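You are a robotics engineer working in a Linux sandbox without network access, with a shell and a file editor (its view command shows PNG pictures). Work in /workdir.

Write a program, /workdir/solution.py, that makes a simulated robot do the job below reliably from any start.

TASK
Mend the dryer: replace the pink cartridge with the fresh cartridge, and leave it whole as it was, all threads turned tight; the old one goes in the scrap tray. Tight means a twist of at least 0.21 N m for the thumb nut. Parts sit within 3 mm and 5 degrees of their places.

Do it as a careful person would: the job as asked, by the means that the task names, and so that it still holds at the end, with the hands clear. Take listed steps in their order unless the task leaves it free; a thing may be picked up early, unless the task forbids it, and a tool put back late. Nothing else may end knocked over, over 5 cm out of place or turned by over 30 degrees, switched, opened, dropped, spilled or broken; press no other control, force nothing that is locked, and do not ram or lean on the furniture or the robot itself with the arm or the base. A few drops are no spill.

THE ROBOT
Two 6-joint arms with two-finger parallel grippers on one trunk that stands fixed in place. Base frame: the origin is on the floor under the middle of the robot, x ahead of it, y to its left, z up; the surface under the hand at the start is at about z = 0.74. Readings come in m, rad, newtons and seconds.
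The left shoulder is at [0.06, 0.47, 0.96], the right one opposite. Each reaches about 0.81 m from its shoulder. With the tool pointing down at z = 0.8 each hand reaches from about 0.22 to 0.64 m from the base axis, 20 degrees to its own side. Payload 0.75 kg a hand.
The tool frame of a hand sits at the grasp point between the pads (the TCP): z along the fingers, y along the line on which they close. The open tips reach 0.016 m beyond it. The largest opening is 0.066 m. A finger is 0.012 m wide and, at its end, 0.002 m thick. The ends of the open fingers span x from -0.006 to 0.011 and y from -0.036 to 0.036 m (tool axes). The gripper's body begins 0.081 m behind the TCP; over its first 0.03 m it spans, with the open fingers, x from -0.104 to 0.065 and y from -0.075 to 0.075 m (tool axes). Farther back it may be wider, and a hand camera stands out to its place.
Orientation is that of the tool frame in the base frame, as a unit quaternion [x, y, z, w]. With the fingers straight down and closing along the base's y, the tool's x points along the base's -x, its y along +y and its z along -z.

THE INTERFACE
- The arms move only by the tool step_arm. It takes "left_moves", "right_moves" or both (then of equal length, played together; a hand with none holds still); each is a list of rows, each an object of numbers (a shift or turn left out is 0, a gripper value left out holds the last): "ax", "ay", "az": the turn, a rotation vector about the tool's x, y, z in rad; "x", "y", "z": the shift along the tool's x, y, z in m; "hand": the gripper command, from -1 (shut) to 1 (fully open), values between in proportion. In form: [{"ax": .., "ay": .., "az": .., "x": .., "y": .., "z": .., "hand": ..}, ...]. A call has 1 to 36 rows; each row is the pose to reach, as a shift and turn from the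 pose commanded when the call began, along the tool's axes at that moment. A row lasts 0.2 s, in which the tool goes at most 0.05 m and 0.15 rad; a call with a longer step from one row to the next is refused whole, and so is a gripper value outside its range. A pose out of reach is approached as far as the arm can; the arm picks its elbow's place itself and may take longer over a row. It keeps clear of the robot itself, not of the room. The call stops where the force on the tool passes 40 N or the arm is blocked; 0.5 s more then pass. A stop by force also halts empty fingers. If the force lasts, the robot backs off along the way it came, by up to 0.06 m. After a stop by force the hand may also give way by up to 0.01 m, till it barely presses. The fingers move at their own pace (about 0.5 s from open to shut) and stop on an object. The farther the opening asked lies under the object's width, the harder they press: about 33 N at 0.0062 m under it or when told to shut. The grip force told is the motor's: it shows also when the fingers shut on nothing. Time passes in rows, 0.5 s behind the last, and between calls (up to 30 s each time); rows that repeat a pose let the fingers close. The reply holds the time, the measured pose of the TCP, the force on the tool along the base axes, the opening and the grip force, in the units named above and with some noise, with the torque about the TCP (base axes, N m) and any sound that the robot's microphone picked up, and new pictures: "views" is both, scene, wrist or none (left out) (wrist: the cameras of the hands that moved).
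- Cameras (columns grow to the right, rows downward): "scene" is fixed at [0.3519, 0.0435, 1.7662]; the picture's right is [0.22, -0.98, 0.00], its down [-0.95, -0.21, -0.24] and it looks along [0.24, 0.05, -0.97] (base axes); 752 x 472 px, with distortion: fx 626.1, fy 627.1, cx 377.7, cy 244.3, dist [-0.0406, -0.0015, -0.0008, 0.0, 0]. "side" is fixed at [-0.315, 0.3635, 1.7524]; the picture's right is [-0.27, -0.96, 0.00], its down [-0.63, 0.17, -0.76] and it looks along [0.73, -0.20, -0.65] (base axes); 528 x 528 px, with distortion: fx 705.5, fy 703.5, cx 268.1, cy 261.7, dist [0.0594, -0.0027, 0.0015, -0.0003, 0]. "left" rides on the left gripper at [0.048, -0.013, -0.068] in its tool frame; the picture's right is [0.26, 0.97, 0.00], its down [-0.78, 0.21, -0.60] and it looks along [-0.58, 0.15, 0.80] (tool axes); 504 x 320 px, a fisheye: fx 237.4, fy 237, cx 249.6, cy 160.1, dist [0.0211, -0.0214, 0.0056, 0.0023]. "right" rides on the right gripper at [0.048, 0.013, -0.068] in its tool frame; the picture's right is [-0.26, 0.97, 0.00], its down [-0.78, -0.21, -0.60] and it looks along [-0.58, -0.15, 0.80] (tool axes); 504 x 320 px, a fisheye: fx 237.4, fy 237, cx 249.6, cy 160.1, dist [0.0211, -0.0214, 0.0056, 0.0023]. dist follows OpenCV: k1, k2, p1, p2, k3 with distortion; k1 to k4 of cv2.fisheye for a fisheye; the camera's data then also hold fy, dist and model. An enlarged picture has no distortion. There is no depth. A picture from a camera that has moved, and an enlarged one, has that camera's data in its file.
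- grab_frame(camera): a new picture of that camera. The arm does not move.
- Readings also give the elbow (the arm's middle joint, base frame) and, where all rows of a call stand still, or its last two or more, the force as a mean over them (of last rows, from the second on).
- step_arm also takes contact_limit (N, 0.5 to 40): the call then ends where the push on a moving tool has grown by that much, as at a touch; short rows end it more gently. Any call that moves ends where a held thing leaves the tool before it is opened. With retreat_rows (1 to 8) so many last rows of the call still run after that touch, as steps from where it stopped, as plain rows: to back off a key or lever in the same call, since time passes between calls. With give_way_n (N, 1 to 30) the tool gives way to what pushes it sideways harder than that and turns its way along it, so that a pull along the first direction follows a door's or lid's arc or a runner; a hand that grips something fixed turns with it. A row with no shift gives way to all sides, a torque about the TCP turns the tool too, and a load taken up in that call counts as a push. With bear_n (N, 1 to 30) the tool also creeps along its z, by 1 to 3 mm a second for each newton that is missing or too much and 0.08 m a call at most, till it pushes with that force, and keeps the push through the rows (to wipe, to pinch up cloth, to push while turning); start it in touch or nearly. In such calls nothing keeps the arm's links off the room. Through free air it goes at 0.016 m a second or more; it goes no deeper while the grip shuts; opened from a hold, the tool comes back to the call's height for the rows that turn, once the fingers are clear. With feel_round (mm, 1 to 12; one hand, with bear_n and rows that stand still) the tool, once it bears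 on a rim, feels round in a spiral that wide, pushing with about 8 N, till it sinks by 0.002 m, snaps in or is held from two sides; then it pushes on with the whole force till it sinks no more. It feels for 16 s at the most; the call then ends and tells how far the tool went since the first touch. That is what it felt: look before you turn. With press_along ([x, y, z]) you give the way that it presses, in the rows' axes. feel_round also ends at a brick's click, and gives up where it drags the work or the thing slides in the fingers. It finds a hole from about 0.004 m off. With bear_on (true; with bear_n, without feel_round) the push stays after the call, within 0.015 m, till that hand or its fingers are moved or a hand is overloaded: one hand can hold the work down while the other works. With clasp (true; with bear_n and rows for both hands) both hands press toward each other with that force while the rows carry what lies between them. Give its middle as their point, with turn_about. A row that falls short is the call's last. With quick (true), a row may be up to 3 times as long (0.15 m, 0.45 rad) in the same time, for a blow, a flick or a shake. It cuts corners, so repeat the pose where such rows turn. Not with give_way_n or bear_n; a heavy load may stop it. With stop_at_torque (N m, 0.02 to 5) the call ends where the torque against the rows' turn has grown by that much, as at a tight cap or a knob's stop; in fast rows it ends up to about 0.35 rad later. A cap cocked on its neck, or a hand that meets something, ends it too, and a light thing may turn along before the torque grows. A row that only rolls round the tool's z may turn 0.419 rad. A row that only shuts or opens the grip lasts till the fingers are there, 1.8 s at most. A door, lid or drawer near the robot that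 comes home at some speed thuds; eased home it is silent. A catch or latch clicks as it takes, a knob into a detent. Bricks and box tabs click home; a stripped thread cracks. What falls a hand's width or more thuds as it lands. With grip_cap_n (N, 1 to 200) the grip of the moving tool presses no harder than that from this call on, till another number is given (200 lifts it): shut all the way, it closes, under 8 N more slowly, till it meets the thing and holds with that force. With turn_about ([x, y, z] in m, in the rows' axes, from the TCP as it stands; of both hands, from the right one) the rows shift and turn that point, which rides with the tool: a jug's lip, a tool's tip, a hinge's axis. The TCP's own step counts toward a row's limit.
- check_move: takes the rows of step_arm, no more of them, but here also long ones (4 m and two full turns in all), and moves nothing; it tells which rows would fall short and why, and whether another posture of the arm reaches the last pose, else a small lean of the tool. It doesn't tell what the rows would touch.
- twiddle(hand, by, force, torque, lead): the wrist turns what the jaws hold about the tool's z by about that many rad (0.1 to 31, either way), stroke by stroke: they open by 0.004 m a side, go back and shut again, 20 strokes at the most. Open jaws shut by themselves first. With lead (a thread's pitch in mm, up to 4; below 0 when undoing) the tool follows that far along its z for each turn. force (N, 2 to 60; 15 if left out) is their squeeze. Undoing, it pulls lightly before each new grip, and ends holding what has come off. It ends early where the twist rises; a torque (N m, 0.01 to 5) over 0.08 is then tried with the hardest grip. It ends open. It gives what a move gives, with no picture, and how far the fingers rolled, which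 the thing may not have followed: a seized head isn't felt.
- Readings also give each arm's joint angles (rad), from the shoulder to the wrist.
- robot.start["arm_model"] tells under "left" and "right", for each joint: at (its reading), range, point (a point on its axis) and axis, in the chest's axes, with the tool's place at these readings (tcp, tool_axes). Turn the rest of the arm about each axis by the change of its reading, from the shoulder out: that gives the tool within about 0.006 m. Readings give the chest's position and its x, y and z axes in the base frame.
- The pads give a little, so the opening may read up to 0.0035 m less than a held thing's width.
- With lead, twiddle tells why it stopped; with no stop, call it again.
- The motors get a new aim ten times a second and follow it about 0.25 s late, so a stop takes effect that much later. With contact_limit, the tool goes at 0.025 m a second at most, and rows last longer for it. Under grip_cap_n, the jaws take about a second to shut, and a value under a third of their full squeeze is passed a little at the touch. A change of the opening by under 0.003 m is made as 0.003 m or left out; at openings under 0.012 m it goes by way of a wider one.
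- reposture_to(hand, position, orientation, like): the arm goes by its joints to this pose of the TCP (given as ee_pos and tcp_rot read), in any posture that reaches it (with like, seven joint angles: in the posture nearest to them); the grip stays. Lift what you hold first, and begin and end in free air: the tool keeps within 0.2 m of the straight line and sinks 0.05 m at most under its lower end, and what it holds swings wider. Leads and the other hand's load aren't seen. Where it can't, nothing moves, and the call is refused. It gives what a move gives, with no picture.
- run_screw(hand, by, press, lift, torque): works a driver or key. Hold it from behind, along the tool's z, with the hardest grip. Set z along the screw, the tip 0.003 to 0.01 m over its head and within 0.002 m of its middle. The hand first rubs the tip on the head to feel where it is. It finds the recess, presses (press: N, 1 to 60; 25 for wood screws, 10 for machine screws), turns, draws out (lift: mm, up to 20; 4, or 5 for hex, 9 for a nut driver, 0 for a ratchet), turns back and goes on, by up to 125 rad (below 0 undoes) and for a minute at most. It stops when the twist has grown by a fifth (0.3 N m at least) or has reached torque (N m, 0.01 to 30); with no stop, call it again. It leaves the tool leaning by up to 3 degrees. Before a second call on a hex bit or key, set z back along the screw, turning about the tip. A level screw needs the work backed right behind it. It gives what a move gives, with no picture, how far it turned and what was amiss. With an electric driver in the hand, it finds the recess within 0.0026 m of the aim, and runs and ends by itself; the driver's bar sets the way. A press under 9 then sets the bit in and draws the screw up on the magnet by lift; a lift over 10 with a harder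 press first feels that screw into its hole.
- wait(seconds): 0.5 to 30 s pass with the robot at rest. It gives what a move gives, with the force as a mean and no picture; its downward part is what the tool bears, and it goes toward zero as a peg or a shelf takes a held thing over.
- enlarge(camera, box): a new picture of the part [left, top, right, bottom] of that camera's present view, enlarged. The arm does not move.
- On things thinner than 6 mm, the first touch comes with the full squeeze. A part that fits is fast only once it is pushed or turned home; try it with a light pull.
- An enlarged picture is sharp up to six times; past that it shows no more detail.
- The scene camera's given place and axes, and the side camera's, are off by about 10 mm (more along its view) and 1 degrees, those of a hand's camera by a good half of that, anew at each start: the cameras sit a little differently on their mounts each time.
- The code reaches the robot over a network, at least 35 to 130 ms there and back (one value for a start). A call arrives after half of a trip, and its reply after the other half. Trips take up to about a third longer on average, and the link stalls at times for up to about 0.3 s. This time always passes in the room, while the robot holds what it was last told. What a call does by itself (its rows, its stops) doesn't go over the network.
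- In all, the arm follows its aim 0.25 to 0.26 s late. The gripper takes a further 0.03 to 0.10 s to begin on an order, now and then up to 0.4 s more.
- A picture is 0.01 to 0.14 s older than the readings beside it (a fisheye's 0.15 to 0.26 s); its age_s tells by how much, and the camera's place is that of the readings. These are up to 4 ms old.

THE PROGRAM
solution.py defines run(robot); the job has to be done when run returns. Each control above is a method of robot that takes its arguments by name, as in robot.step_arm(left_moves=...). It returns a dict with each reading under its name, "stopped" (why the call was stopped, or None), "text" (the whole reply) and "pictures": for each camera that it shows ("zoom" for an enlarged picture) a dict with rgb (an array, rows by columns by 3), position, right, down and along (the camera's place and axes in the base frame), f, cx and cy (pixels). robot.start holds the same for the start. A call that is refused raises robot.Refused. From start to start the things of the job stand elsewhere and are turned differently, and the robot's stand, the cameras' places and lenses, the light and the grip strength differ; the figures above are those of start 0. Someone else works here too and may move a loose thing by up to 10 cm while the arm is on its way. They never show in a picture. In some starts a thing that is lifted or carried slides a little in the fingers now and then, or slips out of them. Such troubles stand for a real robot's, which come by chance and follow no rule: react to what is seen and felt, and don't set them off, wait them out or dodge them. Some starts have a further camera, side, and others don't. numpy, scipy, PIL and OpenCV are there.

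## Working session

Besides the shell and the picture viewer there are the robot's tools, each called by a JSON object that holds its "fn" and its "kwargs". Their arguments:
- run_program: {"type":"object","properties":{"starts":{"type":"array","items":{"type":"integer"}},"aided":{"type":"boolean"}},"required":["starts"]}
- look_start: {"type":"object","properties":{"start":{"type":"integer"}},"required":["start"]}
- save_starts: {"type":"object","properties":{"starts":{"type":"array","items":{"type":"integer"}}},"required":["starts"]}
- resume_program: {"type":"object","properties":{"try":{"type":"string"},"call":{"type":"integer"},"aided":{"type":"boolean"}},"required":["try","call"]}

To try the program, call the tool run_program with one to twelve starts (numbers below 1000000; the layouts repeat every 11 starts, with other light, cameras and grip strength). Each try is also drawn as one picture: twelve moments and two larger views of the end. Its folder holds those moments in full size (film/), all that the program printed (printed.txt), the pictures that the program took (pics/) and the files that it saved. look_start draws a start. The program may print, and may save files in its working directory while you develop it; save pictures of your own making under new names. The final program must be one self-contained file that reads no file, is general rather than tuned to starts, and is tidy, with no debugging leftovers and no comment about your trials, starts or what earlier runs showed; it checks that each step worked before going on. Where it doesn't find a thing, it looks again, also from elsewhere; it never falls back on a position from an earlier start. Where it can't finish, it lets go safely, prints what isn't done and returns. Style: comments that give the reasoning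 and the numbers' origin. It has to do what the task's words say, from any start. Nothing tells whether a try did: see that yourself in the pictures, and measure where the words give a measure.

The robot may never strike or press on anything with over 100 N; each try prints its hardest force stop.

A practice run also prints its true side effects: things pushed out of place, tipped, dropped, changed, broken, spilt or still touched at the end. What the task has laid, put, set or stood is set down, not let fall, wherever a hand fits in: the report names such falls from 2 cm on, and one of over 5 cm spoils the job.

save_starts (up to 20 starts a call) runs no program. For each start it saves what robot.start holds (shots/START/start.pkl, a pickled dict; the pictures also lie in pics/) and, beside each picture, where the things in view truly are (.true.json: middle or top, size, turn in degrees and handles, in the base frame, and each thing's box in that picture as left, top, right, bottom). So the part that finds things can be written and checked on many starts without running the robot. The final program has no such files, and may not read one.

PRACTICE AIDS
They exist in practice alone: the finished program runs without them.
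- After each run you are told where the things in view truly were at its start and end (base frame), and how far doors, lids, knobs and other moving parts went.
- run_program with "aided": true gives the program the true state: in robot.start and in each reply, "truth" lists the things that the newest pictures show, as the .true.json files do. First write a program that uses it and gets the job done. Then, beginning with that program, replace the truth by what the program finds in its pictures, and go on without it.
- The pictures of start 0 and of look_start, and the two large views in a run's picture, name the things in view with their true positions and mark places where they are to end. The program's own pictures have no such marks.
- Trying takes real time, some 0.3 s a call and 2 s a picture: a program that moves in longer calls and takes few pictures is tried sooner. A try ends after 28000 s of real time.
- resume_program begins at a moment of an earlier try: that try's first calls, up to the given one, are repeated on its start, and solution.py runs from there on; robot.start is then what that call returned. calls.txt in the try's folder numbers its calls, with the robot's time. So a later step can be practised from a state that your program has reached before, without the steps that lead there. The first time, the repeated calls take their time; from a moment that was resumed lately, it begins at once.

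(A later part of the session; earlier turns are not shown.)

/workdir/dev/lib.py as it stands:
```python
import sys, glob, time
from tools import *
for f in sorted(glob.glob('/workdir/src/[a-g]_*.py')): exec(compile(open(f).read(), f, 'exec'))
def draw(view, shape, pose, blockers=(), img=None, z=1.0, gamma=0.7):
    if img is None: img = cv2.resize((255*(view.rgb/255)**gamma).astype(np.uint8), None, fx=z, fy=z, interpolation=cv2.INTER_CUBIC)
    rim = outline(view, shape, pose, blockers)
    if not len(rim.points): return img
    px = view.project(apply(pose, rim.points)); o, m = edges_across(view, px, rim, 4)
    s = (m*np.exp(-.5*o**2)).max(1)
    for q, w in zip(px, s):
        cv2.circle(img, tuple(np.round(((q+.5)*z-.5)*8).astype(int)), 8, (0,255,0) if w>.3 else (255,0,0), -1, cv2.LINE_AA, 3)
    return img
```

```bash
cd /workdir && cat src/c_vision.py dev/foot.py dev/mk.sh dev/ed.py dev/o.py
```

```text
# ---------------------------------------------------------------- laying a shape over a picture

Outline = namedtuple("Outline", "points normals inks")
Fit = namedtuple("Fit", "pose spread score")  # pose: of the shape in the camera's frame
SEEN = 0.28  # the least score that counts as found: true fits get 0.35 to 0.7, a bare table under 0.1


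class View:
    """An enlarged picture, which is free of distortion."""

    def __init__(self, picture, pose=None):
        self.rgb = picture["rgb"].astype(np.float32)
        self.size = np.array(self.rgb.shape[1::-1])
        self.f, self.centre = picture["f"], np.array([picture["cx"], picture["cy"]])
        axes = np.column_stack([picture["right"], picture["down"], picture["along"]])
        self.pose = frame(Rotation.from_matrix(axes).as_matrix(), picture["position"]) if pose is None else pose
        # Divided by the brightness around it, an edge counts the same in light and shade;
        # the 30 grey levels keep the grain of black areas from counting as edges.
        light = cv2.GaussianBlur(self.rgb.mean(2), (0, 0), 25)[..., None] + 30
        self.sharp = cv2.GaussianBlur(self.rgb, (0, 0), 0.8) / light
        self.soft = cv2.GaussianBlur(self.sharp, (0, 0), 2.0)

    def project(self, points):
        return self.f * points[..., :2] / points[..., 2:] + self.centre

    def ray(self, pixels):
        flat = (np.asarray(pixels, float) - self.centre) / self.f
        return np.concatenate([flat, np.ones_like(flat[..., :1])], -1)


def sample(image, pixels):
    pixels = pixels.astype(np.float32)
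    return cv2.remap(image, pixels[..., 0], pixels[..., 1], cv2.INTER_LINEAR, borderMode=cv2.BORDER_REPLICATE)


def outline(view, shape, pose, blockers, spacing=5.0):
    """Points along the visible rims of a shape, with the outward direction in the picture.
    Blockers are (pose, shape) pairs, in the camera's frame too, that may stand in front."""
    found = [np.zeros((0, 8))]
    for piece in shape:
        corners = apply(pose, piece.points)
        if piece.ink is None or corners[:, 2].min() < 0.01:
            continue
        pixels = view.project(corners)
        first = cv2.convexHull(pixels.astype(np.float32), returnPoints=False)[:, 0]
        second = np.roll(first, -1)
        sides = pixels[second] - pixels[first]
        ends = np.r_[0, np.cumsum(norm(sides, axis=1))]
        along = np.arange(spacing / 2, ends[-1], spacing)
        side = np.searchsorted(ends, along) - 1
        a, b, length = first[side], second[side], np.diff(ends)[side]
        share = (along - ends[side]) / length
        share = share * corners[a, 2] / (share * corners[a, 2] + (1 - share) * corners[b, 2])
        points = piece.points[a] + share[:, None] * (piece.points[b] - piece.points[a])
        at = view.project(apply(pose, points))
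        seen = ((at > 3) & (at < view.size - 4)).all(1) & ~(piece.cut[a] & piece.cut[b])
        normals = np.c_[sides[side, 1], -sides[side, 0]] / length[:, None]
        found.append(np.c_[points, normals, np.tile(piece.ink, (len(points), 1))][seen])
    found = np.vstack(found)
    # A shape's own pieces are shrunk so as not to hide their rims; others are grown for safety.
    for where, pieces, slack in [(pose, shape, 0.0003)] + [(*blocker, -0.001) for blocker in blockers]:
        to_blocker = inv(where)
        for piece in pieces:
            if piece.opaque:
                found = found[~piece.hides(apply(to_blocker @ pose, found[:, :3]), to_blocker[:3, 3], slack)]
    return Outline(found[:, :3], found[:, 3:5], found[:, 5:])


def contrast(inside, outside, inks):
    step = inside - outside
    inked = np.einsum("ijk,ik->ij", step, inks).clip(0)
    return np.where(inks.any(1)[:, None], inked, np.sqrt(np.einsum("ijk,ijk->ij", step, step)) / 1.5)


def edges_across(view, pixels, rim, reach):
    """For each point of a rim, the four best edges within reach px: offset and merit (0 to 1)."""
    offsets = np.arange(-reach - 1, reach + 1.01, 0.5)
    across = pixels[:, None] + rim.normals[:, None] * offsets[:, None]
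    tangent = (rim.normals[:, ::-1] * (-1, 1))[:, None]
    colours = sum(sample(view.sharp, across + tangent * k) for k in (-1.5, 0, 1.5)) / 3
    strength = contrast(colours[:, :-2], colours[:, 2:], rim.inks)
    before, here, after = strength[:, :-2], strength[:, 1:-1], strength[:, 2:]
    # A step of 5 % counts half: that is about twice the grain.
    merit = ((here >= after) & (here > before)) * here**2 / (here**2 + 0.05**2) * (1 + np.tanh(here / 0.3)) / 2
    peak = offsets[2:-2] + 0.25 * ((before - after) / np.minimum(before - 2 * here + after, -1e-6)).clip(-1, 1)
    best = np.argsort(-merit, axis=1)[:, :4]
    return np.take_along_axis(peak, best, 1), np.take_along_axis(merit, best, 1)


def slide(view, shape, pose, blockers, reach):
    """Slides the outline over the picture by up to reach px: the best (merit, pose)."""
    rim = outline(view, shape, pose, blockers, 7.0)
    if len(rim.points) < 12:
        return 0.0, pose
    rim = Outline(*(values[::len(values) // 120 + 1] for values in rim))
    pixels = view.project(apply(pose, rim.points))
    shifts = np.array(list(itertools.product(np.arange(-reach, reach + 1, 3.0), repeat=2)))
    at, out = pixels[:, None] + shifts, rim.normals[:, None] * 2.5
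    merit = np.tanh(contrast(sample(view.soft, at - out), sample(view.soft, at + out), rim.inks) / 0.15).mean(0)
    middle = pixels.mean(0)
    return merit.max(), frame(swing(view.ray(middle), view.ray(middle + shifts[merit.argmax()]))) @ pose


def snap(view, shape, pose, blockers, expected, doubt):
    """Draws the outline onto the picture's edges, from 8 px off down to less than one.
    The expected pose and its covariance settle whatever the edges leave open."""
    stiffness = inv(doubt)
    for width in (8, 4, 2, 1, 0.7):
        rim = outline(view, shape, pose, blockers)
        if len(rim.points) < 15:
            return Fit(pose, doubt, 0.0)
        points = apply(pose, rim.points)
        offsets, merit = edges_across(view, view.project(points), rim, 3 * width + 2)
        pull = np.c_[rim.normals, -(rim.normals * points[:, :2]).sum(1) / points[:, 2]] * view.f / points[:, 2:]
        pull = pull @ pose[:3, :3]
        slope = np.c_[pull, np.cross(rim.points, pull)]
        astray, step = untwist(inv(expected) @ pose), np.zeros(6)
        for narrowing in np.linspace(1.3, 0.8, 6):
            like = merit * np.exp(-0.5 * ((offsets - (slope @ step)[:, None]) / (width * narrowing))**2)
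            weight = like / (like.sum(1, keepdims=True) + 0.1) / (1 + width**2 / 2)
            firmness = slope.T @ (slope * weight.sum(1)[:, None]) + stiffness
            step = np.linalg.solve(firmness, slope.T @ (weight * offsets).sum(1) - stiffness @ astray)
        pose = pose @ twist(step)
    support = (merit * np.exp(-0.5 * (offsets - (slope @ step)[:, None])**2)).max(1)
    astray += step
    # The score is the share of the outline that lies on edges, less a little for straying
    # and a lot for straying by more than four deviations.
    strayed = astray @ stiffness @ astray
    return Fit(pose, inv(firmness), support.sum() / (len(support) + 5) - 0.004 * strayed - 0.015 * max(0, strayed - 16))


def match(view, shape, expected, doubt, blockers=(), tries=8, reach=30):
    """The best fit from the expected pose and from poses scattered around it."""
    scatter = np.random.default_rng(0).normal(size=(tries, 6)) @ np.linalg.cholesky(doubt).T
    starts = [expected] + [expected @ twist(step) for step in scatter]
    slid = sorted((slide(view, shape, start, blockers, reach) for start in starts), key=lambda s: -s[0])
    starts = [expected] + [pose for _, pose in slid[:5]]
    return max((snap(view, shape, start, blockers, expected, doubt) for start in starts), key=lambda f: f.score)




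# ================= development only
import pickle, sys, time, os, traceback
np.set_printoptions(precision=2, suppress=True, linewidth=190)
class Rec:
    def __init__(s, robot):
        s.r = robot; s.start = robot.start; s.Refused = robot.Refused; s.n = 0; s.log = []; s.truth = {}; s.clock = 0
        s._add('start', {}, robot.start)
    def _add(s, name, kw, rep):
        d = {k: v for k, v in rep.items() if k != 'pictures'}
        d['pictures'] = {c: {k: v for k, v in p.items() if k != 'rgb'} for c, p in rep.get('pictures', {}).items()}
        s.log.append(dict(n=s.n, name=name, kw=kw, rep=d, tag='')); s.clock = rep.get('clock', s.clock)
        if rep.get('stopped'): print('   [%d] STOP' % s.n, rep['stopped'])
        for k in rep:
            if 'sound' in k and rep[k]: print('   [%d] SOUND' % s.n, rep[k])
    def __getattr__(s, name):
        f = getattr(s.r, name)
        def g(**kw):
            s.n += 1; rep = f(**kw); s._add(name, kw, rep); return rep
        return g
REC = JOB = None
def _draw(view, shape, pose, blockers, label):
    if not hasattr(view, 'dbg'):
        view.dbg = np.ascontiguousarray((255 * (view.rgb / 255) ** .7).astype(np.uint8)); view.name = 'dbg/%03d.jpg' % REC.n; view.k = 0
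        cv2.putText(view.dbg, str(REC.n), (440, 14), 0, .5, (255, 255, 0), 1)
    rim = outline(view, shape, pose, blockers)
    if len(rim.points):
        px = view.project(apply(pose, rim.points)); o, m = edges_across(view, px, rim, 4)
        for q, w in zip(px, (m * np.exp(-.5 * o ** 2)).max(1)):
            cv2.circle(view.dbg, tuple(np.round(q * 8).astype(int)), 7, (0, 255, 0) if w > .3 else (255, 0, 0), -1, cv2.LINE_AA, 3)
    view.k += 1; cv2.putText(view.dbg, label, (4, 14 * view.k), 0, .45, (0, 0, 0), 1); cv2.imwrite(view.name, view.dbg[..., ::-1])
def _name(shape):
    for n, s in (('nut', NUT), ('lid', LID), ('jacket', JACKET), ('cart', CARTRIDGE), ('tray', TRAY)):
        if shape[0] is s[0]: return n
    return 'base' if shape is BASE else 'fingers' if len(shape) == 2 else 'dryer'
FITS = []
_match = match
def match(view, shape, expected, doubt, blockers=(), **k):
    f = _match(view, shape, expected, doubt, blockers, **k)
    if k.get('tries', 8):
        d = untwist(inv(expected) @ f.pose); d = np.r_[(f.pose - expected)[:3, 3] * 1000, np.degrees(angle_between(f.pose[:3, 2], expected[:3, 2]))]
        print('      [%d] fit %s %.2f' % (REC.n, _name(shape), f.score), d.round(1)); _draw(view, shape, f.pose, blockers, '%s %.2f' % (_name(shape), f.score))
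        FITS.append(dict(n=REC.n, name=_name(shape), pose=f.pose, score=f.score, expected=expected, doubt=doubt, held=len(blockers) == 1, bl=[(p, [(q.points, q.opaque) for q in s]) for p, s in blockers]))
    return f
_try = Job.try_pose; _best = {}
def try_pose(self, view, part, pose, on_rod):
    s, p = _try(self, view, part, pose, on_rod)
    if s > _best.get(REC.n, (-9,))[0]:
        _best[REC.n] = (s, p, view, part)
    return s, p
Job.try_pose = try_pose
def _flush(j, part):
    for n, (s, p, view, part) in _best.items():
        print('      [%d] spot %s %.2f' % (n, part.name, s), (part.middle(p) * 1e3).round(0), 'tilt %.0f' % np.degrees(angle_between(p[:3, 2], UP)))
        k, REC.n = REC.n, n; _draw(view, part.shape(p), inv(view.pose) @ p, [], '%s %.2f' % (part.name, s)); REC.n = k
    _best.clear()
    return '%s %s tilt %.0f %s' % (j.place_of(part).kind, (part.middle() * 1e3).round(0), np.degrees(angle_between(part.pose[:3, 2], UP)), 'LEANING' * (part.doubt is LEANING))
def _fmt(a):
    if isinstance(a, Hand): return a.side[0].upper()
    if isinstance(a, Part): return a.name.split()[0]
    if isinstance(a, Leg): return 'Leg(%.2f %s %s)' % (a.cost, _fmt(a.grip), _fmt(a.place))
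    if isinstance(a, Grip): return '%s lean %.0f' % (a.hand.side, np.degrees(a.lean))
    if isinstance(a, Place): return a.kind + _fmt(a.pose)
    if isinstance(a, np.ndarray): return str((a[:3, 3] * 1000).round(1) if a.shape == (4, 4) else (a * 1000).round(1) if a.ndim == 1 else '')
    if isinstance(a, float): return '%.4f' % a
    if isinstance(a, (list, View)): return ''
    return str(a)
def _wrap(cls, name, after=None, before=False):
    f = getattr(cls, name, None)
    if f is None: return
    def g(self, *a, **k):
        if before: print('[%d t%.0f] %s' % (REC.n, REC.clock, name), *map(_fmt, a), flush=True)
        t = time.process_time(); r = f(self, *a, **k)
        if after: print('    [%d] %s ->' % (REC.n, name), _fmt(r), after(self, *a), '(%.0fs)' % (time.process_time() - t) if time.process_time() - t > 3 else '', flush=True)
        return r
    setattr(cls, name, g)
def _foot(j, h, *a):
    if not h.part: return 'tcp', ((h.pose[:3, 3] - j.dryer[:3, 3]) * 1000).round(1).tolist()
    P = h.pose @ h.hold; return 'foot %s tilt %s' % (((P[:3, 3] - j.dryer[:3, 3]) * 1000).round(1), np.degrees(P[:2, 2]).round(1))
for n in ('bring', 'pick', 'set_down', 'mount', 'search', 'unscrew', 'tighten', 'get_clear'): _wrap(Job, n, before=True)
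_wrap(Job, 'plan', lambda j, *a: ''); _wrap(Job, 'secure', lambda j, *a: ''); _wrap(Job, 'search', _flush); _wrap(Job, 'tighten', lambda j, *a: j.twist); _wrap(Job, 'tray_has_moved', lambda j: '')
_wrap(Job, 'sight_hold', lambda j, h, v: 'pinch %s tilt %s gap %.1f' % ((apply(h.hold, UP * h.part.grip) * 1000).round(1), np.degrees(h.hold[:2, 2]).round(1), h.gap * 1000))
_wrap(Job, 'sight_part', lambda j, h, p, *a: '%s %s tilt %.1f err %s' % (_fmt(p), ((p.pose[:3, 3] - j.dryer[:3, 3]) * 1000).round(1), np.degrees(angle_between(p.pose[:3, 2], UP)), (h.error * [1e3, 1e3, 1e3, 57.3, 57.3, 57.3]).round(1)))
_wrap(Job, 'sight_dryer', lambda j, h, v: 'err %s' % (h.error * [1e3, 1e3, 1e3, 57.3, 57.3, 57.3]).round(2))
for n in ('lower', 'line_up', 'comes_away', 'sight_both'): _wrap(Job, n, _foot)
_run = run
def run(robot):
    global REC, JOB
    REC = Rec(robot); out = sys.stdout; sys.stdout = open('out.txt', 'w'); os.makedirs('dbg', exist_ok=True)
    init = Job.__init__
    def grab(self, r):
        global JOB
        JOB = self; init(self, r)
    Job.__init__ = grab
    bring = Job.bring
    def saving(self, part, goal):
        rs = self.robot; self.robot = self.left.robot = self.right.robot = None; sv = self.survey
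        state = dict(parts=[(p.pose, p.on_rod, p.doubt) for p in self.parts], dryer=self.dryer, tray=self.tray, scene=self.scene, leaflet=[p.points for p in self.leaflet],
                     hands=[{k: getattr(h, k) for k in ('command', 'eye', 'eye_known', 'error', 'fixes')} for h in (self.left, self.right)], start=REC.start)
        self.robot = self.left.robot = self.right.robot = rs
        pickle.dump(state, open('state_%d.pkl' % REC.n, 'wb'))
        if not os.path.exists('survey.pkl'): pickle.dump(dict(rgb=sv.view.rgb.astype(np.uint8), f=sv.view.f, cx=sv.view.centre[0], cy=sv.view.centre[1], position=sv.view.pose[:3, 3], right=sv.view.pose[:3, 0], down=sv.view.pose[:3, 1], along=sv.view.pose[:3, 2]), open('survey.pkl', 'wb'))
        return bring(self, part, goal)
    Job.bring = saving
    try: (globals().get('main') or _run)(REC)
    except Exception: print(traceback.format_exc()); raise
    finally:
        pickle.dump(REC.log, open('log.pkl', 'wb')); pickle.dump(FITS, open('fits.pkl', 'wb')); JOB and _best and _flush(JOB, JOB.nut); print('cpu %.0f' % time.process_time()); sys.stdout.flush(); sys.stdout = out
        print(''.join([l for l in open('out.txt') if not l.startswith((' ', '['))][-9:]))
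def restore(robot, run, n):
    st = pickle.load(open('/workdir/runs/%s/state_%d.pkl' % (run, n), 'rb'))
    now = robot.step_arm(left_moves=[dict(x=0.)], right_moves=[dict(x=0.)])
    robot.start = st['start']; j = Job(robot)
    j.survey = Survey(View(pickle.load(open('/workdir/runs/%s/survey.pkl' % run, 'rb'))))
    for p, v in zip(j.parts, st['parts']): p.pose, p.on_rod = v[:2]; p.doubt = ON_THE_ROD if p.on_rod else SEEN_FROM_AFAR
    j.dryer, j.tray, j.leaflet = st['dryer'], st['tray'], [Piece(p * 1000) for p in st['leaflet']]
    j.scene = j.survey.view.pose
    if 'offset' in st:
        j.scene = j.survey.view.pose = moved(j.scene, st['offset'] * (1, 1, 0)); j.survey = Survey(j.survey.view)
        if j.dryer[0, 1] < 0: j.dryer = j.dryer @ standing(np.zeros(3), np.pi)
    for h, d in zip((j.left, j.right), st['hands']): h.__dict__.update(d); h.take_readings(now)
    return j
#!/bin/sh
# mk.sh [extra.py]: development build;  mk.sh final: the clean program
cd /workdir; if [ "$1" = final ]; then cat src/[a-z]_*.py > solution.py; else cat src/[a-z]_*.py dev/foot.py ${1:+dev/$1} > solution.py; fi; python3 -m py_compile solution.py
def sub(p,a,b):
    p='/workdir/src/'+p if '/' not in p else p
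    s=open(p).read(); assert s.count(a)==1,(p,a,s.count(a)); open(p,'w').write(s.replace(a,b))
def between(p,a,b,new):
    """replace from the start of a up to (not including) b"""
    p='/workdir/src/'+p if '/' not in p else p
    s=open(p).read(); assert s.count(a)==1,(p,a,s.count(a)); i=s.index(a); j=s.index(b,i+1) if b else len(s); open(p,'w').write(s[:i]+new+s[j:])
import sys,re
run,a,b=sys.argv[1],int(sys.argv[2]),int(sys.argv[3]); n=0; fit=''
for l in open('/workdir/runs/%s/out.txt'%run):
    m=re.search(r'\[(\d+)[\] ]',l)
    if m: n=int(m.group(1))
    if not a<=n<=b: continue
    l=re.sub(r' +',' ',l.strip()).replace('[ ','[').replace(' ]',']').replace(' -> None','').replace(' -> True','+').replace(' -> False','-')
    m=re.match(r'\[\d+\] fit (\w+) (\S+)',l)
    if m and len(sys.argv)<5: fit+=' '+m.group(2); continue
    if 'sight_dryer+' in l and len(sys.argv)<5: continue
    print(l[:170]+(' {%s}'%fit.strip() if fit else '')); fit=''
```

```bash
cd /workdir && cp -r src dev/src_v2 && ls runs | tr '\n' ' ' && echo && grep -H "Trying again\|While getting\|Not done" runs/*/out.txt | cut -c1-150; cat dev/t39.py
```

```text
002_start0 003_start0 003_start3 004_start0 005_start0 006_start4 006_start6 006_start9 007_start0 008_start0 009_start0 010_start0 011_start3 012_start3 013_start0 013_start3 013_start7 014_start3 015_start3 016_start3 017_start3 018_start3 019_start3 020_start0 020_start1 020_start2 020_start4 020_start5 020_start6 021_start0 021_start1 021_start2 021_start4 021_start5 021_start6 022_start2 023_start2 024_start2 024_start5 
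runs/011_start3/out.txt:Not done: the right arm was stopped: stopped in row 6 (right hand): the force on the tool passed its limit at 46 N (the readin
runs/012_start3/out.txt:Not done: thread
runs/020_start0/out.txt:Not done: the pink cartridge is not where it was
runs/020_start1/out.txt:Not done: the lid is not where it was
runs/020_start2/out.txt:Not done: the jacket slipped out
runs/020_start4/out.txt:Not done: the nut is not to be seen on the rod
runs/020_start5/out.txt:Not done: the pink cartridge slipped out
runs/020_start6/out.txt:Not done: the lid slipped out
runs/021_start4/out.txt:Trying again: the lid is not where it was
runs/021_start5/out.txt:Trying again: the pink cartridge sits too crooked in the fingers for its place
runs/021_start5/out.txt:Trying again: the lid slipped out
runs/021_start6/out.txt:Trying again: something is in the way of the pink cartridge
from lib import *
np.set_printoptions(precision=1,suppress=True,linewidth=200)
log=loadlog('/workdir/runs/024_start2'); C=Chain(log[0]['rep'],'left'); B=Bench.__new__(Bench)
class Sim:  # linear model about one posture
    def __init__(s,q,rng):
        s.P,s.S=C.unfold(q); s.Si=np.linalg.inv(s.S); s.rng=rng; s.reach=norm((s.P[:3,3]-C.shoulder)[:2])
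        s.band=np.array([4.5,26*s.reach,8,2,3,4.5])/1e3*rng.uniform(.85,1.15,6)
        s.cmd=np.zeros(6); s.T=np.zeros(6); s.sign=rng.choice([-1,1],6); s.q=-s.sign*s.band*rng.uniform(.6,1,6)
    def go(s,u):
        s.cmd=s.cmd+u
        for sl,thr,sd in ((slice(0,3),.0008,.00042),(slice(3,6),.007,.0027)):
            for t in range(4):
                if norm(s.cmd[sl]-s.T[sl])>thr:
                    s.T[sl]=s.cmd[sl]+s.rng.normal(size=3)*sd
            a=s.Si@s.T
        s.q=np.clip(s.q,a-s.band,a+s.band)
    def read(s): return np.round(s.q/.00153)*.00153
def trial(q0,rng,SL,gs,gd,nset,stride,pt=0.033,rate=1.0,its=120,soft=0):
    m=Sim(q0,rng); S=m.S; E=S[:3]+np.cross(S[3:].T,m.P[:3,:3]@(0,0,pt)).T
    slack=np.array(SL)*(1,m.reach,1,1,1,1)/1e3; command=m.read()+m.sign*slack
    goal=E@m.q+rng.normal(size=3)*(.002,.002,.002); out=[]
    def creep(shift):
        nonlocal command
        q=m.read(); ahead=np.clip(command-q,-slack,slack); step=np.zeros(3); per=m.Si[:,:3]
        for _ in range(its):
            pull=ahead+per@step; step+=.2*(shift-E@(pull-np.clip(pull,-slack,slack)+soft*(np.clip(pull,-slack,slack)-ahead)))
        command=command+rate*(q+ahead-command)+per@step; m.go(np.r_[step,0,0,0])
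    for k in range(nset):
        creep((goal-E@m.read())*(gs if k else 1)); out.append(goal-E@m.q)
    for k in range(8):
        now=E@m.read(); goal[2]=now[2]-stride; creep((goal-now)*(gd,gd,1)); out.append(goal-E@m.q)
    return out
class H: chain=C; joints_for=staticmethod(C.solve)
for name,hd,reach,z in (('rod',-0.43,0.55,0.0),('rodlow',-0.43,0.55,-0.09),('table',0.3,0.42,-0.14)):
    q0=B.joints_for(H,frame(tool_axes(hd),C.shoulder+(reach*np.cos(hd),reach*np.sin(hd),z)))
    for SL in ([4.5,26,8,2,3,4.5],[3.5,22,6,2,3,4.5]):
      for gd,rate,soft in ((1,1,0),(.7,.3,0),(.4,.3,0),(.7,0,0),(.4,0,0),(.7,1,.2),(.7,.3,.2),(.7,1,.4),(.7,.3,.4)):
        rng=np.random.default_rng(0); v=np.array([trial(q0,rng,SL,1,gd,3,.002,rate=rate,soft=soft) for _ in range(60)])*1e3
        print(name,SL[:3],gd,rate,soft,np.sqrt((v[...,:2]**2).sum(2).mean(0)),'%.2f'%np.sqrt((v[:,5:,:2]**2).sum(2).mean()),'z %.1f'%np.sqrt((v[:,4:,2]**2).mean()))
```

```bash
cd /workdir && python3 dev/o.py 021_start1 0 2000 | cut -c1-150 | head -150
```

```text
[9 t19] bring nut table {0.78 0.48 0.44}
[9] plan -> Leg(1.60 left lean 0 table[420. 340. 740.])
[9 t19] pick nut left lean 0
[13] sight_part nut [0.3 -0.2 135.1] tilt 0.1 err [-1.3 -1.2 -3.6 6.8 -1.1 -1.1] {0.65 0.67}
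[21] sight_part nut [-0.2 -0.4 135.2] tilt 0.1 err [-2. -1.2 -3.7 6.8 -1.4 -1.6] {0.66 0.66}
[28 t42] unscrew L
[41] comes_away- foot [0.2 -1. 136.4] tilt [-0.2 0.1]
[48] comes_away- foot [-0.4 -0.4 137.3] tilt [0.4 -0.1]
[58] comes_away- foot [-0.6 -0.2 137.9] tilt [-0. -0.3]
[71] comes_away- foot [-0.1 -0.6 139.5] tilt [0. 0.3]
[84] comes_away- foot [0.1 -0.3 141.] tilt [-0.3 0.5]
[92] comes_away- foot [-0. -0.8 141.2] tilt [0.3 -0.2]
[100] comes_away- foot [-0.7 -0.2 142.8] tilt [0.2 -0.1]
[106] comes_away+ foot [0.7 -0.8 149.3] tilt [-0.2 0.]
[109] sight_hold+ pinch [-1.8 -0.1 12.6] tilt [1.2 -0.8] gap 30.1 {0.62}
[109 t162] set_down L table[420. 340. 740.]
[113] sight_hold+ pinch [-1.8 -0. 12.6] tilt [1.3 -1.] gap 30.1 {0.58}
[115] lower+ foot [-134.8 112.3 10.6] tilt [0.1 0.1]
[120] lower- foot [-132.7 111.5 -2.] tilt [-0.2 -0.]
[125] sight_part nut [-131.2 111.2 0.] tilt 0.0 err [-0.9 -1. -4.8 6.8 -1.3 -1.5] {0.28}
[125 t183] bring lid table
[125] plan -> Leg(2.19 left lean 0 table[360. 220. 740.])
[125 t183] pick lid left lean 0
[129] sight_part lid [0. 0.2 108.9] tilt 1.0 err [-1.3 -0.9 -3.6 6.8 -1. -1.3] {0.67 0.40}
[133] sight_part lid [-0.3 0. 108.4] tilt 0.2 err [-1.5 -0.7 -3.3 6.7 -1.3 -1.9] {0.59 0.46}
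[144] sight_hold+ pinch [0.8 -0.1 11.8] tilt [0.4 -0.2] gap 25.2 {0.48}
[144 t208] set_down L table[360. 220. 740.]
[147] sight_hold+ pinch [0.8 -0. 11.8] tilt [0.4 -0.3] gap 25.2 {0.47}
[149] lower+ foot [-195.6 -6.4 11.4] tilt [0.1 -0.3]
[155] lower- foot [-194.6 -7.3 -1.1] tilt [0.3 -0.2]
[160] sight_part lid [-195.6 -7. -0.] tilt 0.0 err [0.3 0.5 -4.1 4.9 -1. -1.6] {0.44}
[160 t228] bring jacket table
[160] plan -> Leg(2.78 left lean 5 table[380. 460. 740.]) (7s)
[160 t228] pick jacket left lean 5
[164] sight_part jacket [3.1 1.3 24.2] tilt 2.7 err [-2.5 -1.6 -4. 6.6 -0.8 -2.4] {0.55 0.37}
[169] sight_part jacket [1.9 1.3 24.2] tilt 2.2 err [-3. -2.5 -3. 6.4 -1.5 -3.3] {0.60 0.47}
[178] sight_hold+ pinch [2.7 0. 11.1] tilt [-3.9 0.5] gap 54.9 {0.46}
[178 t259] set_down L table[380. 460. 740.]
[181] sight_hold+ pinch [2.6 -0.1 11.1] tilt [-3.6 0.8] gap 54.9 {0.43}
[183] lower+ foot [-177.4 230.7 11.2] tilt [0.7 0.1]
[190] lower- foot [-172.9 232.1 -2.3] tilt [-0.5 0.1]
[195] sight_part jacket [-172.8 231.8 -0.] tilt 0.0 err [3.6 3.9 -2.4 5.2 2.4 -1.7] {0.37}
[195 t280] bring pink tray
[195] plan -> Leg(0.02 left lean 0 tray[456. 55.8 744.])
[195 t280] pick pink left lean 0
[198] sight_part pink [-1.9 -0.7 32.1] tilt 1.4 err [-1.2 -0.7 -3.2 6.7 -1.2 -1.8] {0.59 0.50}
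[204] sight_part pink [-0.2 -0. 31.5] tilt 0.4 err [-2.8 -0.8 -3.7 6.6 -1.1 -2.5] {0.60 0.39}
[210] sight_hold+ pinch [3.8 -0.2 13.1] tilt [-0. -0.1] gap 39.2 {0.56}
[210 t302] set_down L tray[456. 55.8 744.]
[212] tray_has_moved-
[214] sight_hold+ pinch [3.7 -0.1 13.2] tilt [0.1 -0.1] gap 39.2 {0.57}
[218] lower+ foot [-98.8 -172.7 16.6] tilt [0.2 -0.3]
[222] lower- foot [-96.6 -174. 5.6] tilt [-0.3 0.3]
[227] sight_part pink [-97.5 -172.7 4.2] tilt 0.1 err [-3.4 -0.8 -5.6 6.2 -2.7 -2.4] {0.55}
[227 t323] bring fresh rod
[227] plan -> Leg(5.59 left lean 35 table[340. -60. 740.]) (13s)
[227 t323] pick fresh left lean 35
[230] sight_part fresh [73.3 -114.7 -0.2] tilt 0.0 err [-2.5 -4.3 1.6 5.6 -2.8 -3.4] {0.51}
[237] sight_part fresh [73.4 -114.8 -0.2] tilt 0.0 err [-3.1 -4.1 1.4 5.8 -2.7 -3.4] {0.55}
[245] sight_hold+ pinch [2.1 -0.2 12.7] tilt [-32.9 0.] gap 38.5 {0.59}
[245 t357] set_down L table[340. -60. 740.]
[249] sight_hold+ pinch [2.4 -0.1 12.7] tilt [-32.9 -0.] gap 38.5 {0.71}
[251] lower+ foot [-213.1 -289.2 12.4] tilt [-0.1 -0.]
[253] lower- foot [-209.7 -292.3 12.2] tilt [-0. 0.8]
[258] sight_part fresh [-208.9 -292.8 0.4] tilt 0.0 err [-4.4 -0.3 -18.3 6.2 -3.1 -2.6] {0.65}
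[258] plan -> Leg(0.24 left lean 5 rod[554.4 228.1 771.])
[258 t376] pick fresh left lean 5
[261] sight_part fresh [-213.7 -292.8 0.5] tilt 0.1 err [6.1 -0.5 -6.2 5.3 -4.4 -2.2] {0.33}
[272] sight_part fresh [-213.5 -293. 0.6] tilt 0.2 err [5.9 -0.2 -6.3 5.1 -4.4 -2.2] {0.56}
[281] sight_hold+ pinch [2.1 -0.1 12.5] tilt [-5.1 -0.] gap 39.2 {0.63}
[281 t402] mount L
[285] sight_hold+ pinch [2.1 -0.2 12.4] tilt [-5.2 0.1] gap 39.2 {0.62}
[285] sight_both -> [577. 270.3 897.] foot [22.7 42.2 157.] tilt [1.2 0.] {0.62}
[296] sight_hold+ pinch [2.1 -0.2 12.4] tilt [-5.2 0.] gap 39.2 {0.65}
[296] sight_both -> [553.8 229.9 886.7] foot [-0.6 1.8 146.7] tilt [0. -0.3] {0.61}
[306] sight_hold+ pinch [2.1 -0.1 12.4] tilt [-5.2 -0.] gap 39.2 {0.63}
[306] sight_both -> [553. 228.4 889.2] foot [-1.3 0.2 149.2] tilt [0.2 -0.] {0.61}
[316] sight_hold+ pinch [2.2 -0.1 12.4] tilt [-5.2 -0.] gap 39.2 {0.64}
[316] sight_both -> [553.8 227.9 888.3] foot [-0.6 -0.2 148.3] tilt [0.1 0.] {0.61}
[316] line_up -> [555.3 227.8 956.6] foot [-0.6 -0.2 148.3] tilt [0.1 0.]
[321] lower+ foot [-0.8 0.2 133.9] tilt [0.3 -0.]
[332] lower+ foot [0.9 1. 40.7] tilt [-0.3 -0.]
[348] lower- foot [1.5 0.1 30.7] tilt [-0.6 0.2]
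[350] sight_hold+ pinch [2. -0.1 12.5] tilt [-5.7 -0.3] gap 39.2 {0.61}
[356] sight_part fresh [-0.4 -0.4 31.7] tilt 0.3 err [-1.5 -0.6 -3.5 6.7 -1.1 -1.8] {0.59 0.59}
[356] secure+
[356 t486] bring jacket rod
[356] plan -> Leg(0.21 left lean 5 rod[554.4 228.1 764.])
[356 t486] pick jacket left lean 5
[359] sight_part jacket [-173.4 232.3 0.1] tilt 0.2 err [4.1 3.5 -2.9 4.7 2.2 -1.9] {0.40}
[363] sight_part jacket [-173.1 233.6 -0.3] tilt 0.2 err [3.7 1.8 -1. 4.1 2.1 -1.6] {0.42}
[374] sight_hold+ pinch [3.1 -0.2 11.8] tilt [-4.6 0.] gap 54.6 {0.43}
[374 t508] mount L
[377] sight_hold+ pinch [3.1 -0. 12.1] tilt [-4.8 -0.4] gap 54.6 {0.46}
[377] sight_both -> [578.5 270.5 895.8] foot [24.1 42.4 155.8] tilt [0.3 -0.9] {0.62}
[388] sight_hold+ pinch [3.2 -0.3 12.5] tilt [-5.2 0.2] gap 54.6 {0.46}
[388] sight_both -> [552.3 228.8 889.4] foot [-2. 0.7 149.4] tilt [0.5 0.1] {0.64}
[391] sight_hold+ pinch [3.2 -0.3 12.6] tilt [-5.1 0.3] gap 54.6 {0.47}
[391] sight_both -> [554.8 227.5 890.2] foot [0.4 -0.7 150.2] tilt [-0. -0.1] {0.66}
[401] sight_hold+ pinch [3.2 -0.3 12.5] tilt [-5.2 0.2] gap 54.6 {0.46}
[401] sight_both -> [554.5 229.3 889.2] foot [0.2 1.2 149.2] tilt [-0.1 -0.3] {0.67}
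[411] sight_hold+ pinch [3.2 -0.3 12.6] tilt [-5.1 0.4] gap 54.6 {0.45}
[411] sight_both -> [552. 227.8 888.4] foot [-2.4 -0.3 148.4] tilt [0.5 0.1] {0.66}
[411] line_up -> [556.3 227.4 970.8] foot [-2.4 -0.3 148.4] tilt [0.5 0.1] (4s)
[418] lower+ foot [-0.4 1.5 135.2] tilt [0. -0.2]
[429] lower+ foot [-1.9 0.5 32.9] tilt [0.4 -0.]
[444] lower- foot [1.2 0.6 23.3] tilt [-0.4 -0.]
[446] sight_hold+ pinch [3.3 -0.2 12.3] tilt [-5.3 -0.] gap 54.6 {0.46}
[452] sight_part jacket [0.1 0.1 23.9] tilt 0.3 err [0.7 -0.3 -4.3 5.3 1.1 -2.1] {0.63 0.09 0.42}
[452] secure+
[452 t592] bring lid rod
[452] plan -> Leg(0.05 left lean 0 rod[554.4 228.1 848.])
[452 t592] pick lid left lean 0
[456] sight_part lid [-196.5 -7. -0.2] tilt 0.1 err [1.5 0.5 -3.8 4.8 -0.8 -1.6] {0.47}
[461] sight_part lid [-195.8 -6.2 -0.3] tilt 0.1 err [0.7 -0.3 -3.5 5. -0.9 -1.7] {0.40}
[468] sight_hold+ pinch [2.5 -0.1 12.9] tilt [-0.3 -0.2] gap 26.9 {0.46}
[468 t612] mount L
[471] sight_hold+ pinch [2.6 -0.1 12.9] tilt [-0.2 -0.2] gap 26.9 {0.49}
[471] sight_both -> [578.4 266. 896.1] foot [24.1 37.9 156.1] tilt [0.6 0.4] {0.55}
[475] sight_hold+ pinch [2.6 -0.1 12.9] tilt [-0.2 -0.3] gap 26.9 {0.48}
[475] sight_both -> [555. 228.1 890.] foot [0.6 -0. 150.] tilt [-1. -0.1] {0.68}
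[485] sight_hold+ pinch [2.6 -0.1 12.9] tilt [-0.2 -0.2] gap 26.9 {0.48}
[485] sight_both -> [555.3 228.5 891.6] foot [0.9 0.4 151.6] tilt [-0.5 0.2] {0.69}
[488] sight_hold+ pinch [2.5 -0.1 12.9] tilt [-0.2 -0.3] gap 26.9 {0.49}
[488] sight_both -> [554. 228.4 891.1] foot [-0.4 0.3 151.1] tilt [-0.4 -0.] {0.68}
[488] line_up -> [556.7 227.1 922.9] foot [-0.4 0.3 151.1] tilt [-0.4 -0.]
[493] lower- foot [-0.1 -0.8 143.8] tilt [-0.2 0.2]
[504] sight_hold+ pinch [2.6 -0.1 12.9] tilt [-0.2 -0.2] gap 26.9 {0.48}
[504] sight_both -> [553.8 228. 892.1] foot [-0.6 -0.1 152.1] tilt [-0.2 0.1] {0.68}
[514] sight_hold+ pinch [2.6 -0.1 12.9] tilt [-0.2 -0.3] gap 26.9 {0.49}
[514] sight_both -> [555.2 229.4 891.] foot [0.8 1.3 151.] tilt [-0.3 -0.1] {0.69}
[519] sight_hold+ pinch [2.6 -0.1 12.9] tilt [-0.2 -0.2] gap 26.9 {0.48}
[519] sight_both -> [553.8 229.2 888.5] foot [-0.5 1.1 148.5] tilt [0.1 -0.2] {0.69}
[519] line_up -> [556.7 227.2 922.9] foot [-0.5 1.1 148.5] tilt [0.1 -0.2] (3s)
[525] lower+ foot [-1.3 0.3 135.3] tilt [0.2 0.]
[527] lower+ foot [-1.4 -0.3 118.4] tilt [0.1 0.]
[540] lower- foot [-0.1 -0.8 107.6] tilt [-0.2 0.2]
[542] sight_hold+ pinch [2.6 -0.1 12.8] tilt [-0.3 -0.4] gap 26.9 {0.50}
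[548] sight_part lid [0.2 -0.1 108.7] tilt 0.7 err [-1.6 -1. -3.7 6.8 -1. -1.2] {0.65 0.43}
[548] secure+
[548 t696] bring nut rod
[548] plan -> Leg(0.14 left lean 0 rod[554.4 228.1 875.5])
[548 t696] pick nut left lean 0
[552] sight_part nut [-130.8 111.1 -0.3] tilt 0.0 err [0.5 0.7 -1.6 4.8 -0.7 -1.6] {0.55}
[556] sight_part nut [-130.8 111.6 -0.3] tilt 0.0 err [0.5 -0.7 -1.6 4.8 -0.7 -1.7] {0.51}
[567] sight_hold+ pinch [-2.9 0.2 12.6] tilt [2.9 -0.7] gap 30.4 {0.56}
[567 t718] mount L
[570] sight_hold+ pinch [-2.9 0.2 12.7] tilt [2.8 -0.8] gap 30.4 {0.57}
[570] sight_both -> [577.2 268.9 893.3] foot [22.8 40.8 153.3] tilt [0.4 -0.6] {0.55}
[576] sight_hold+ pinch [-2.8 0.2 12.6] tilt [2.6 -1.] gap 30.4 {0.56}
```

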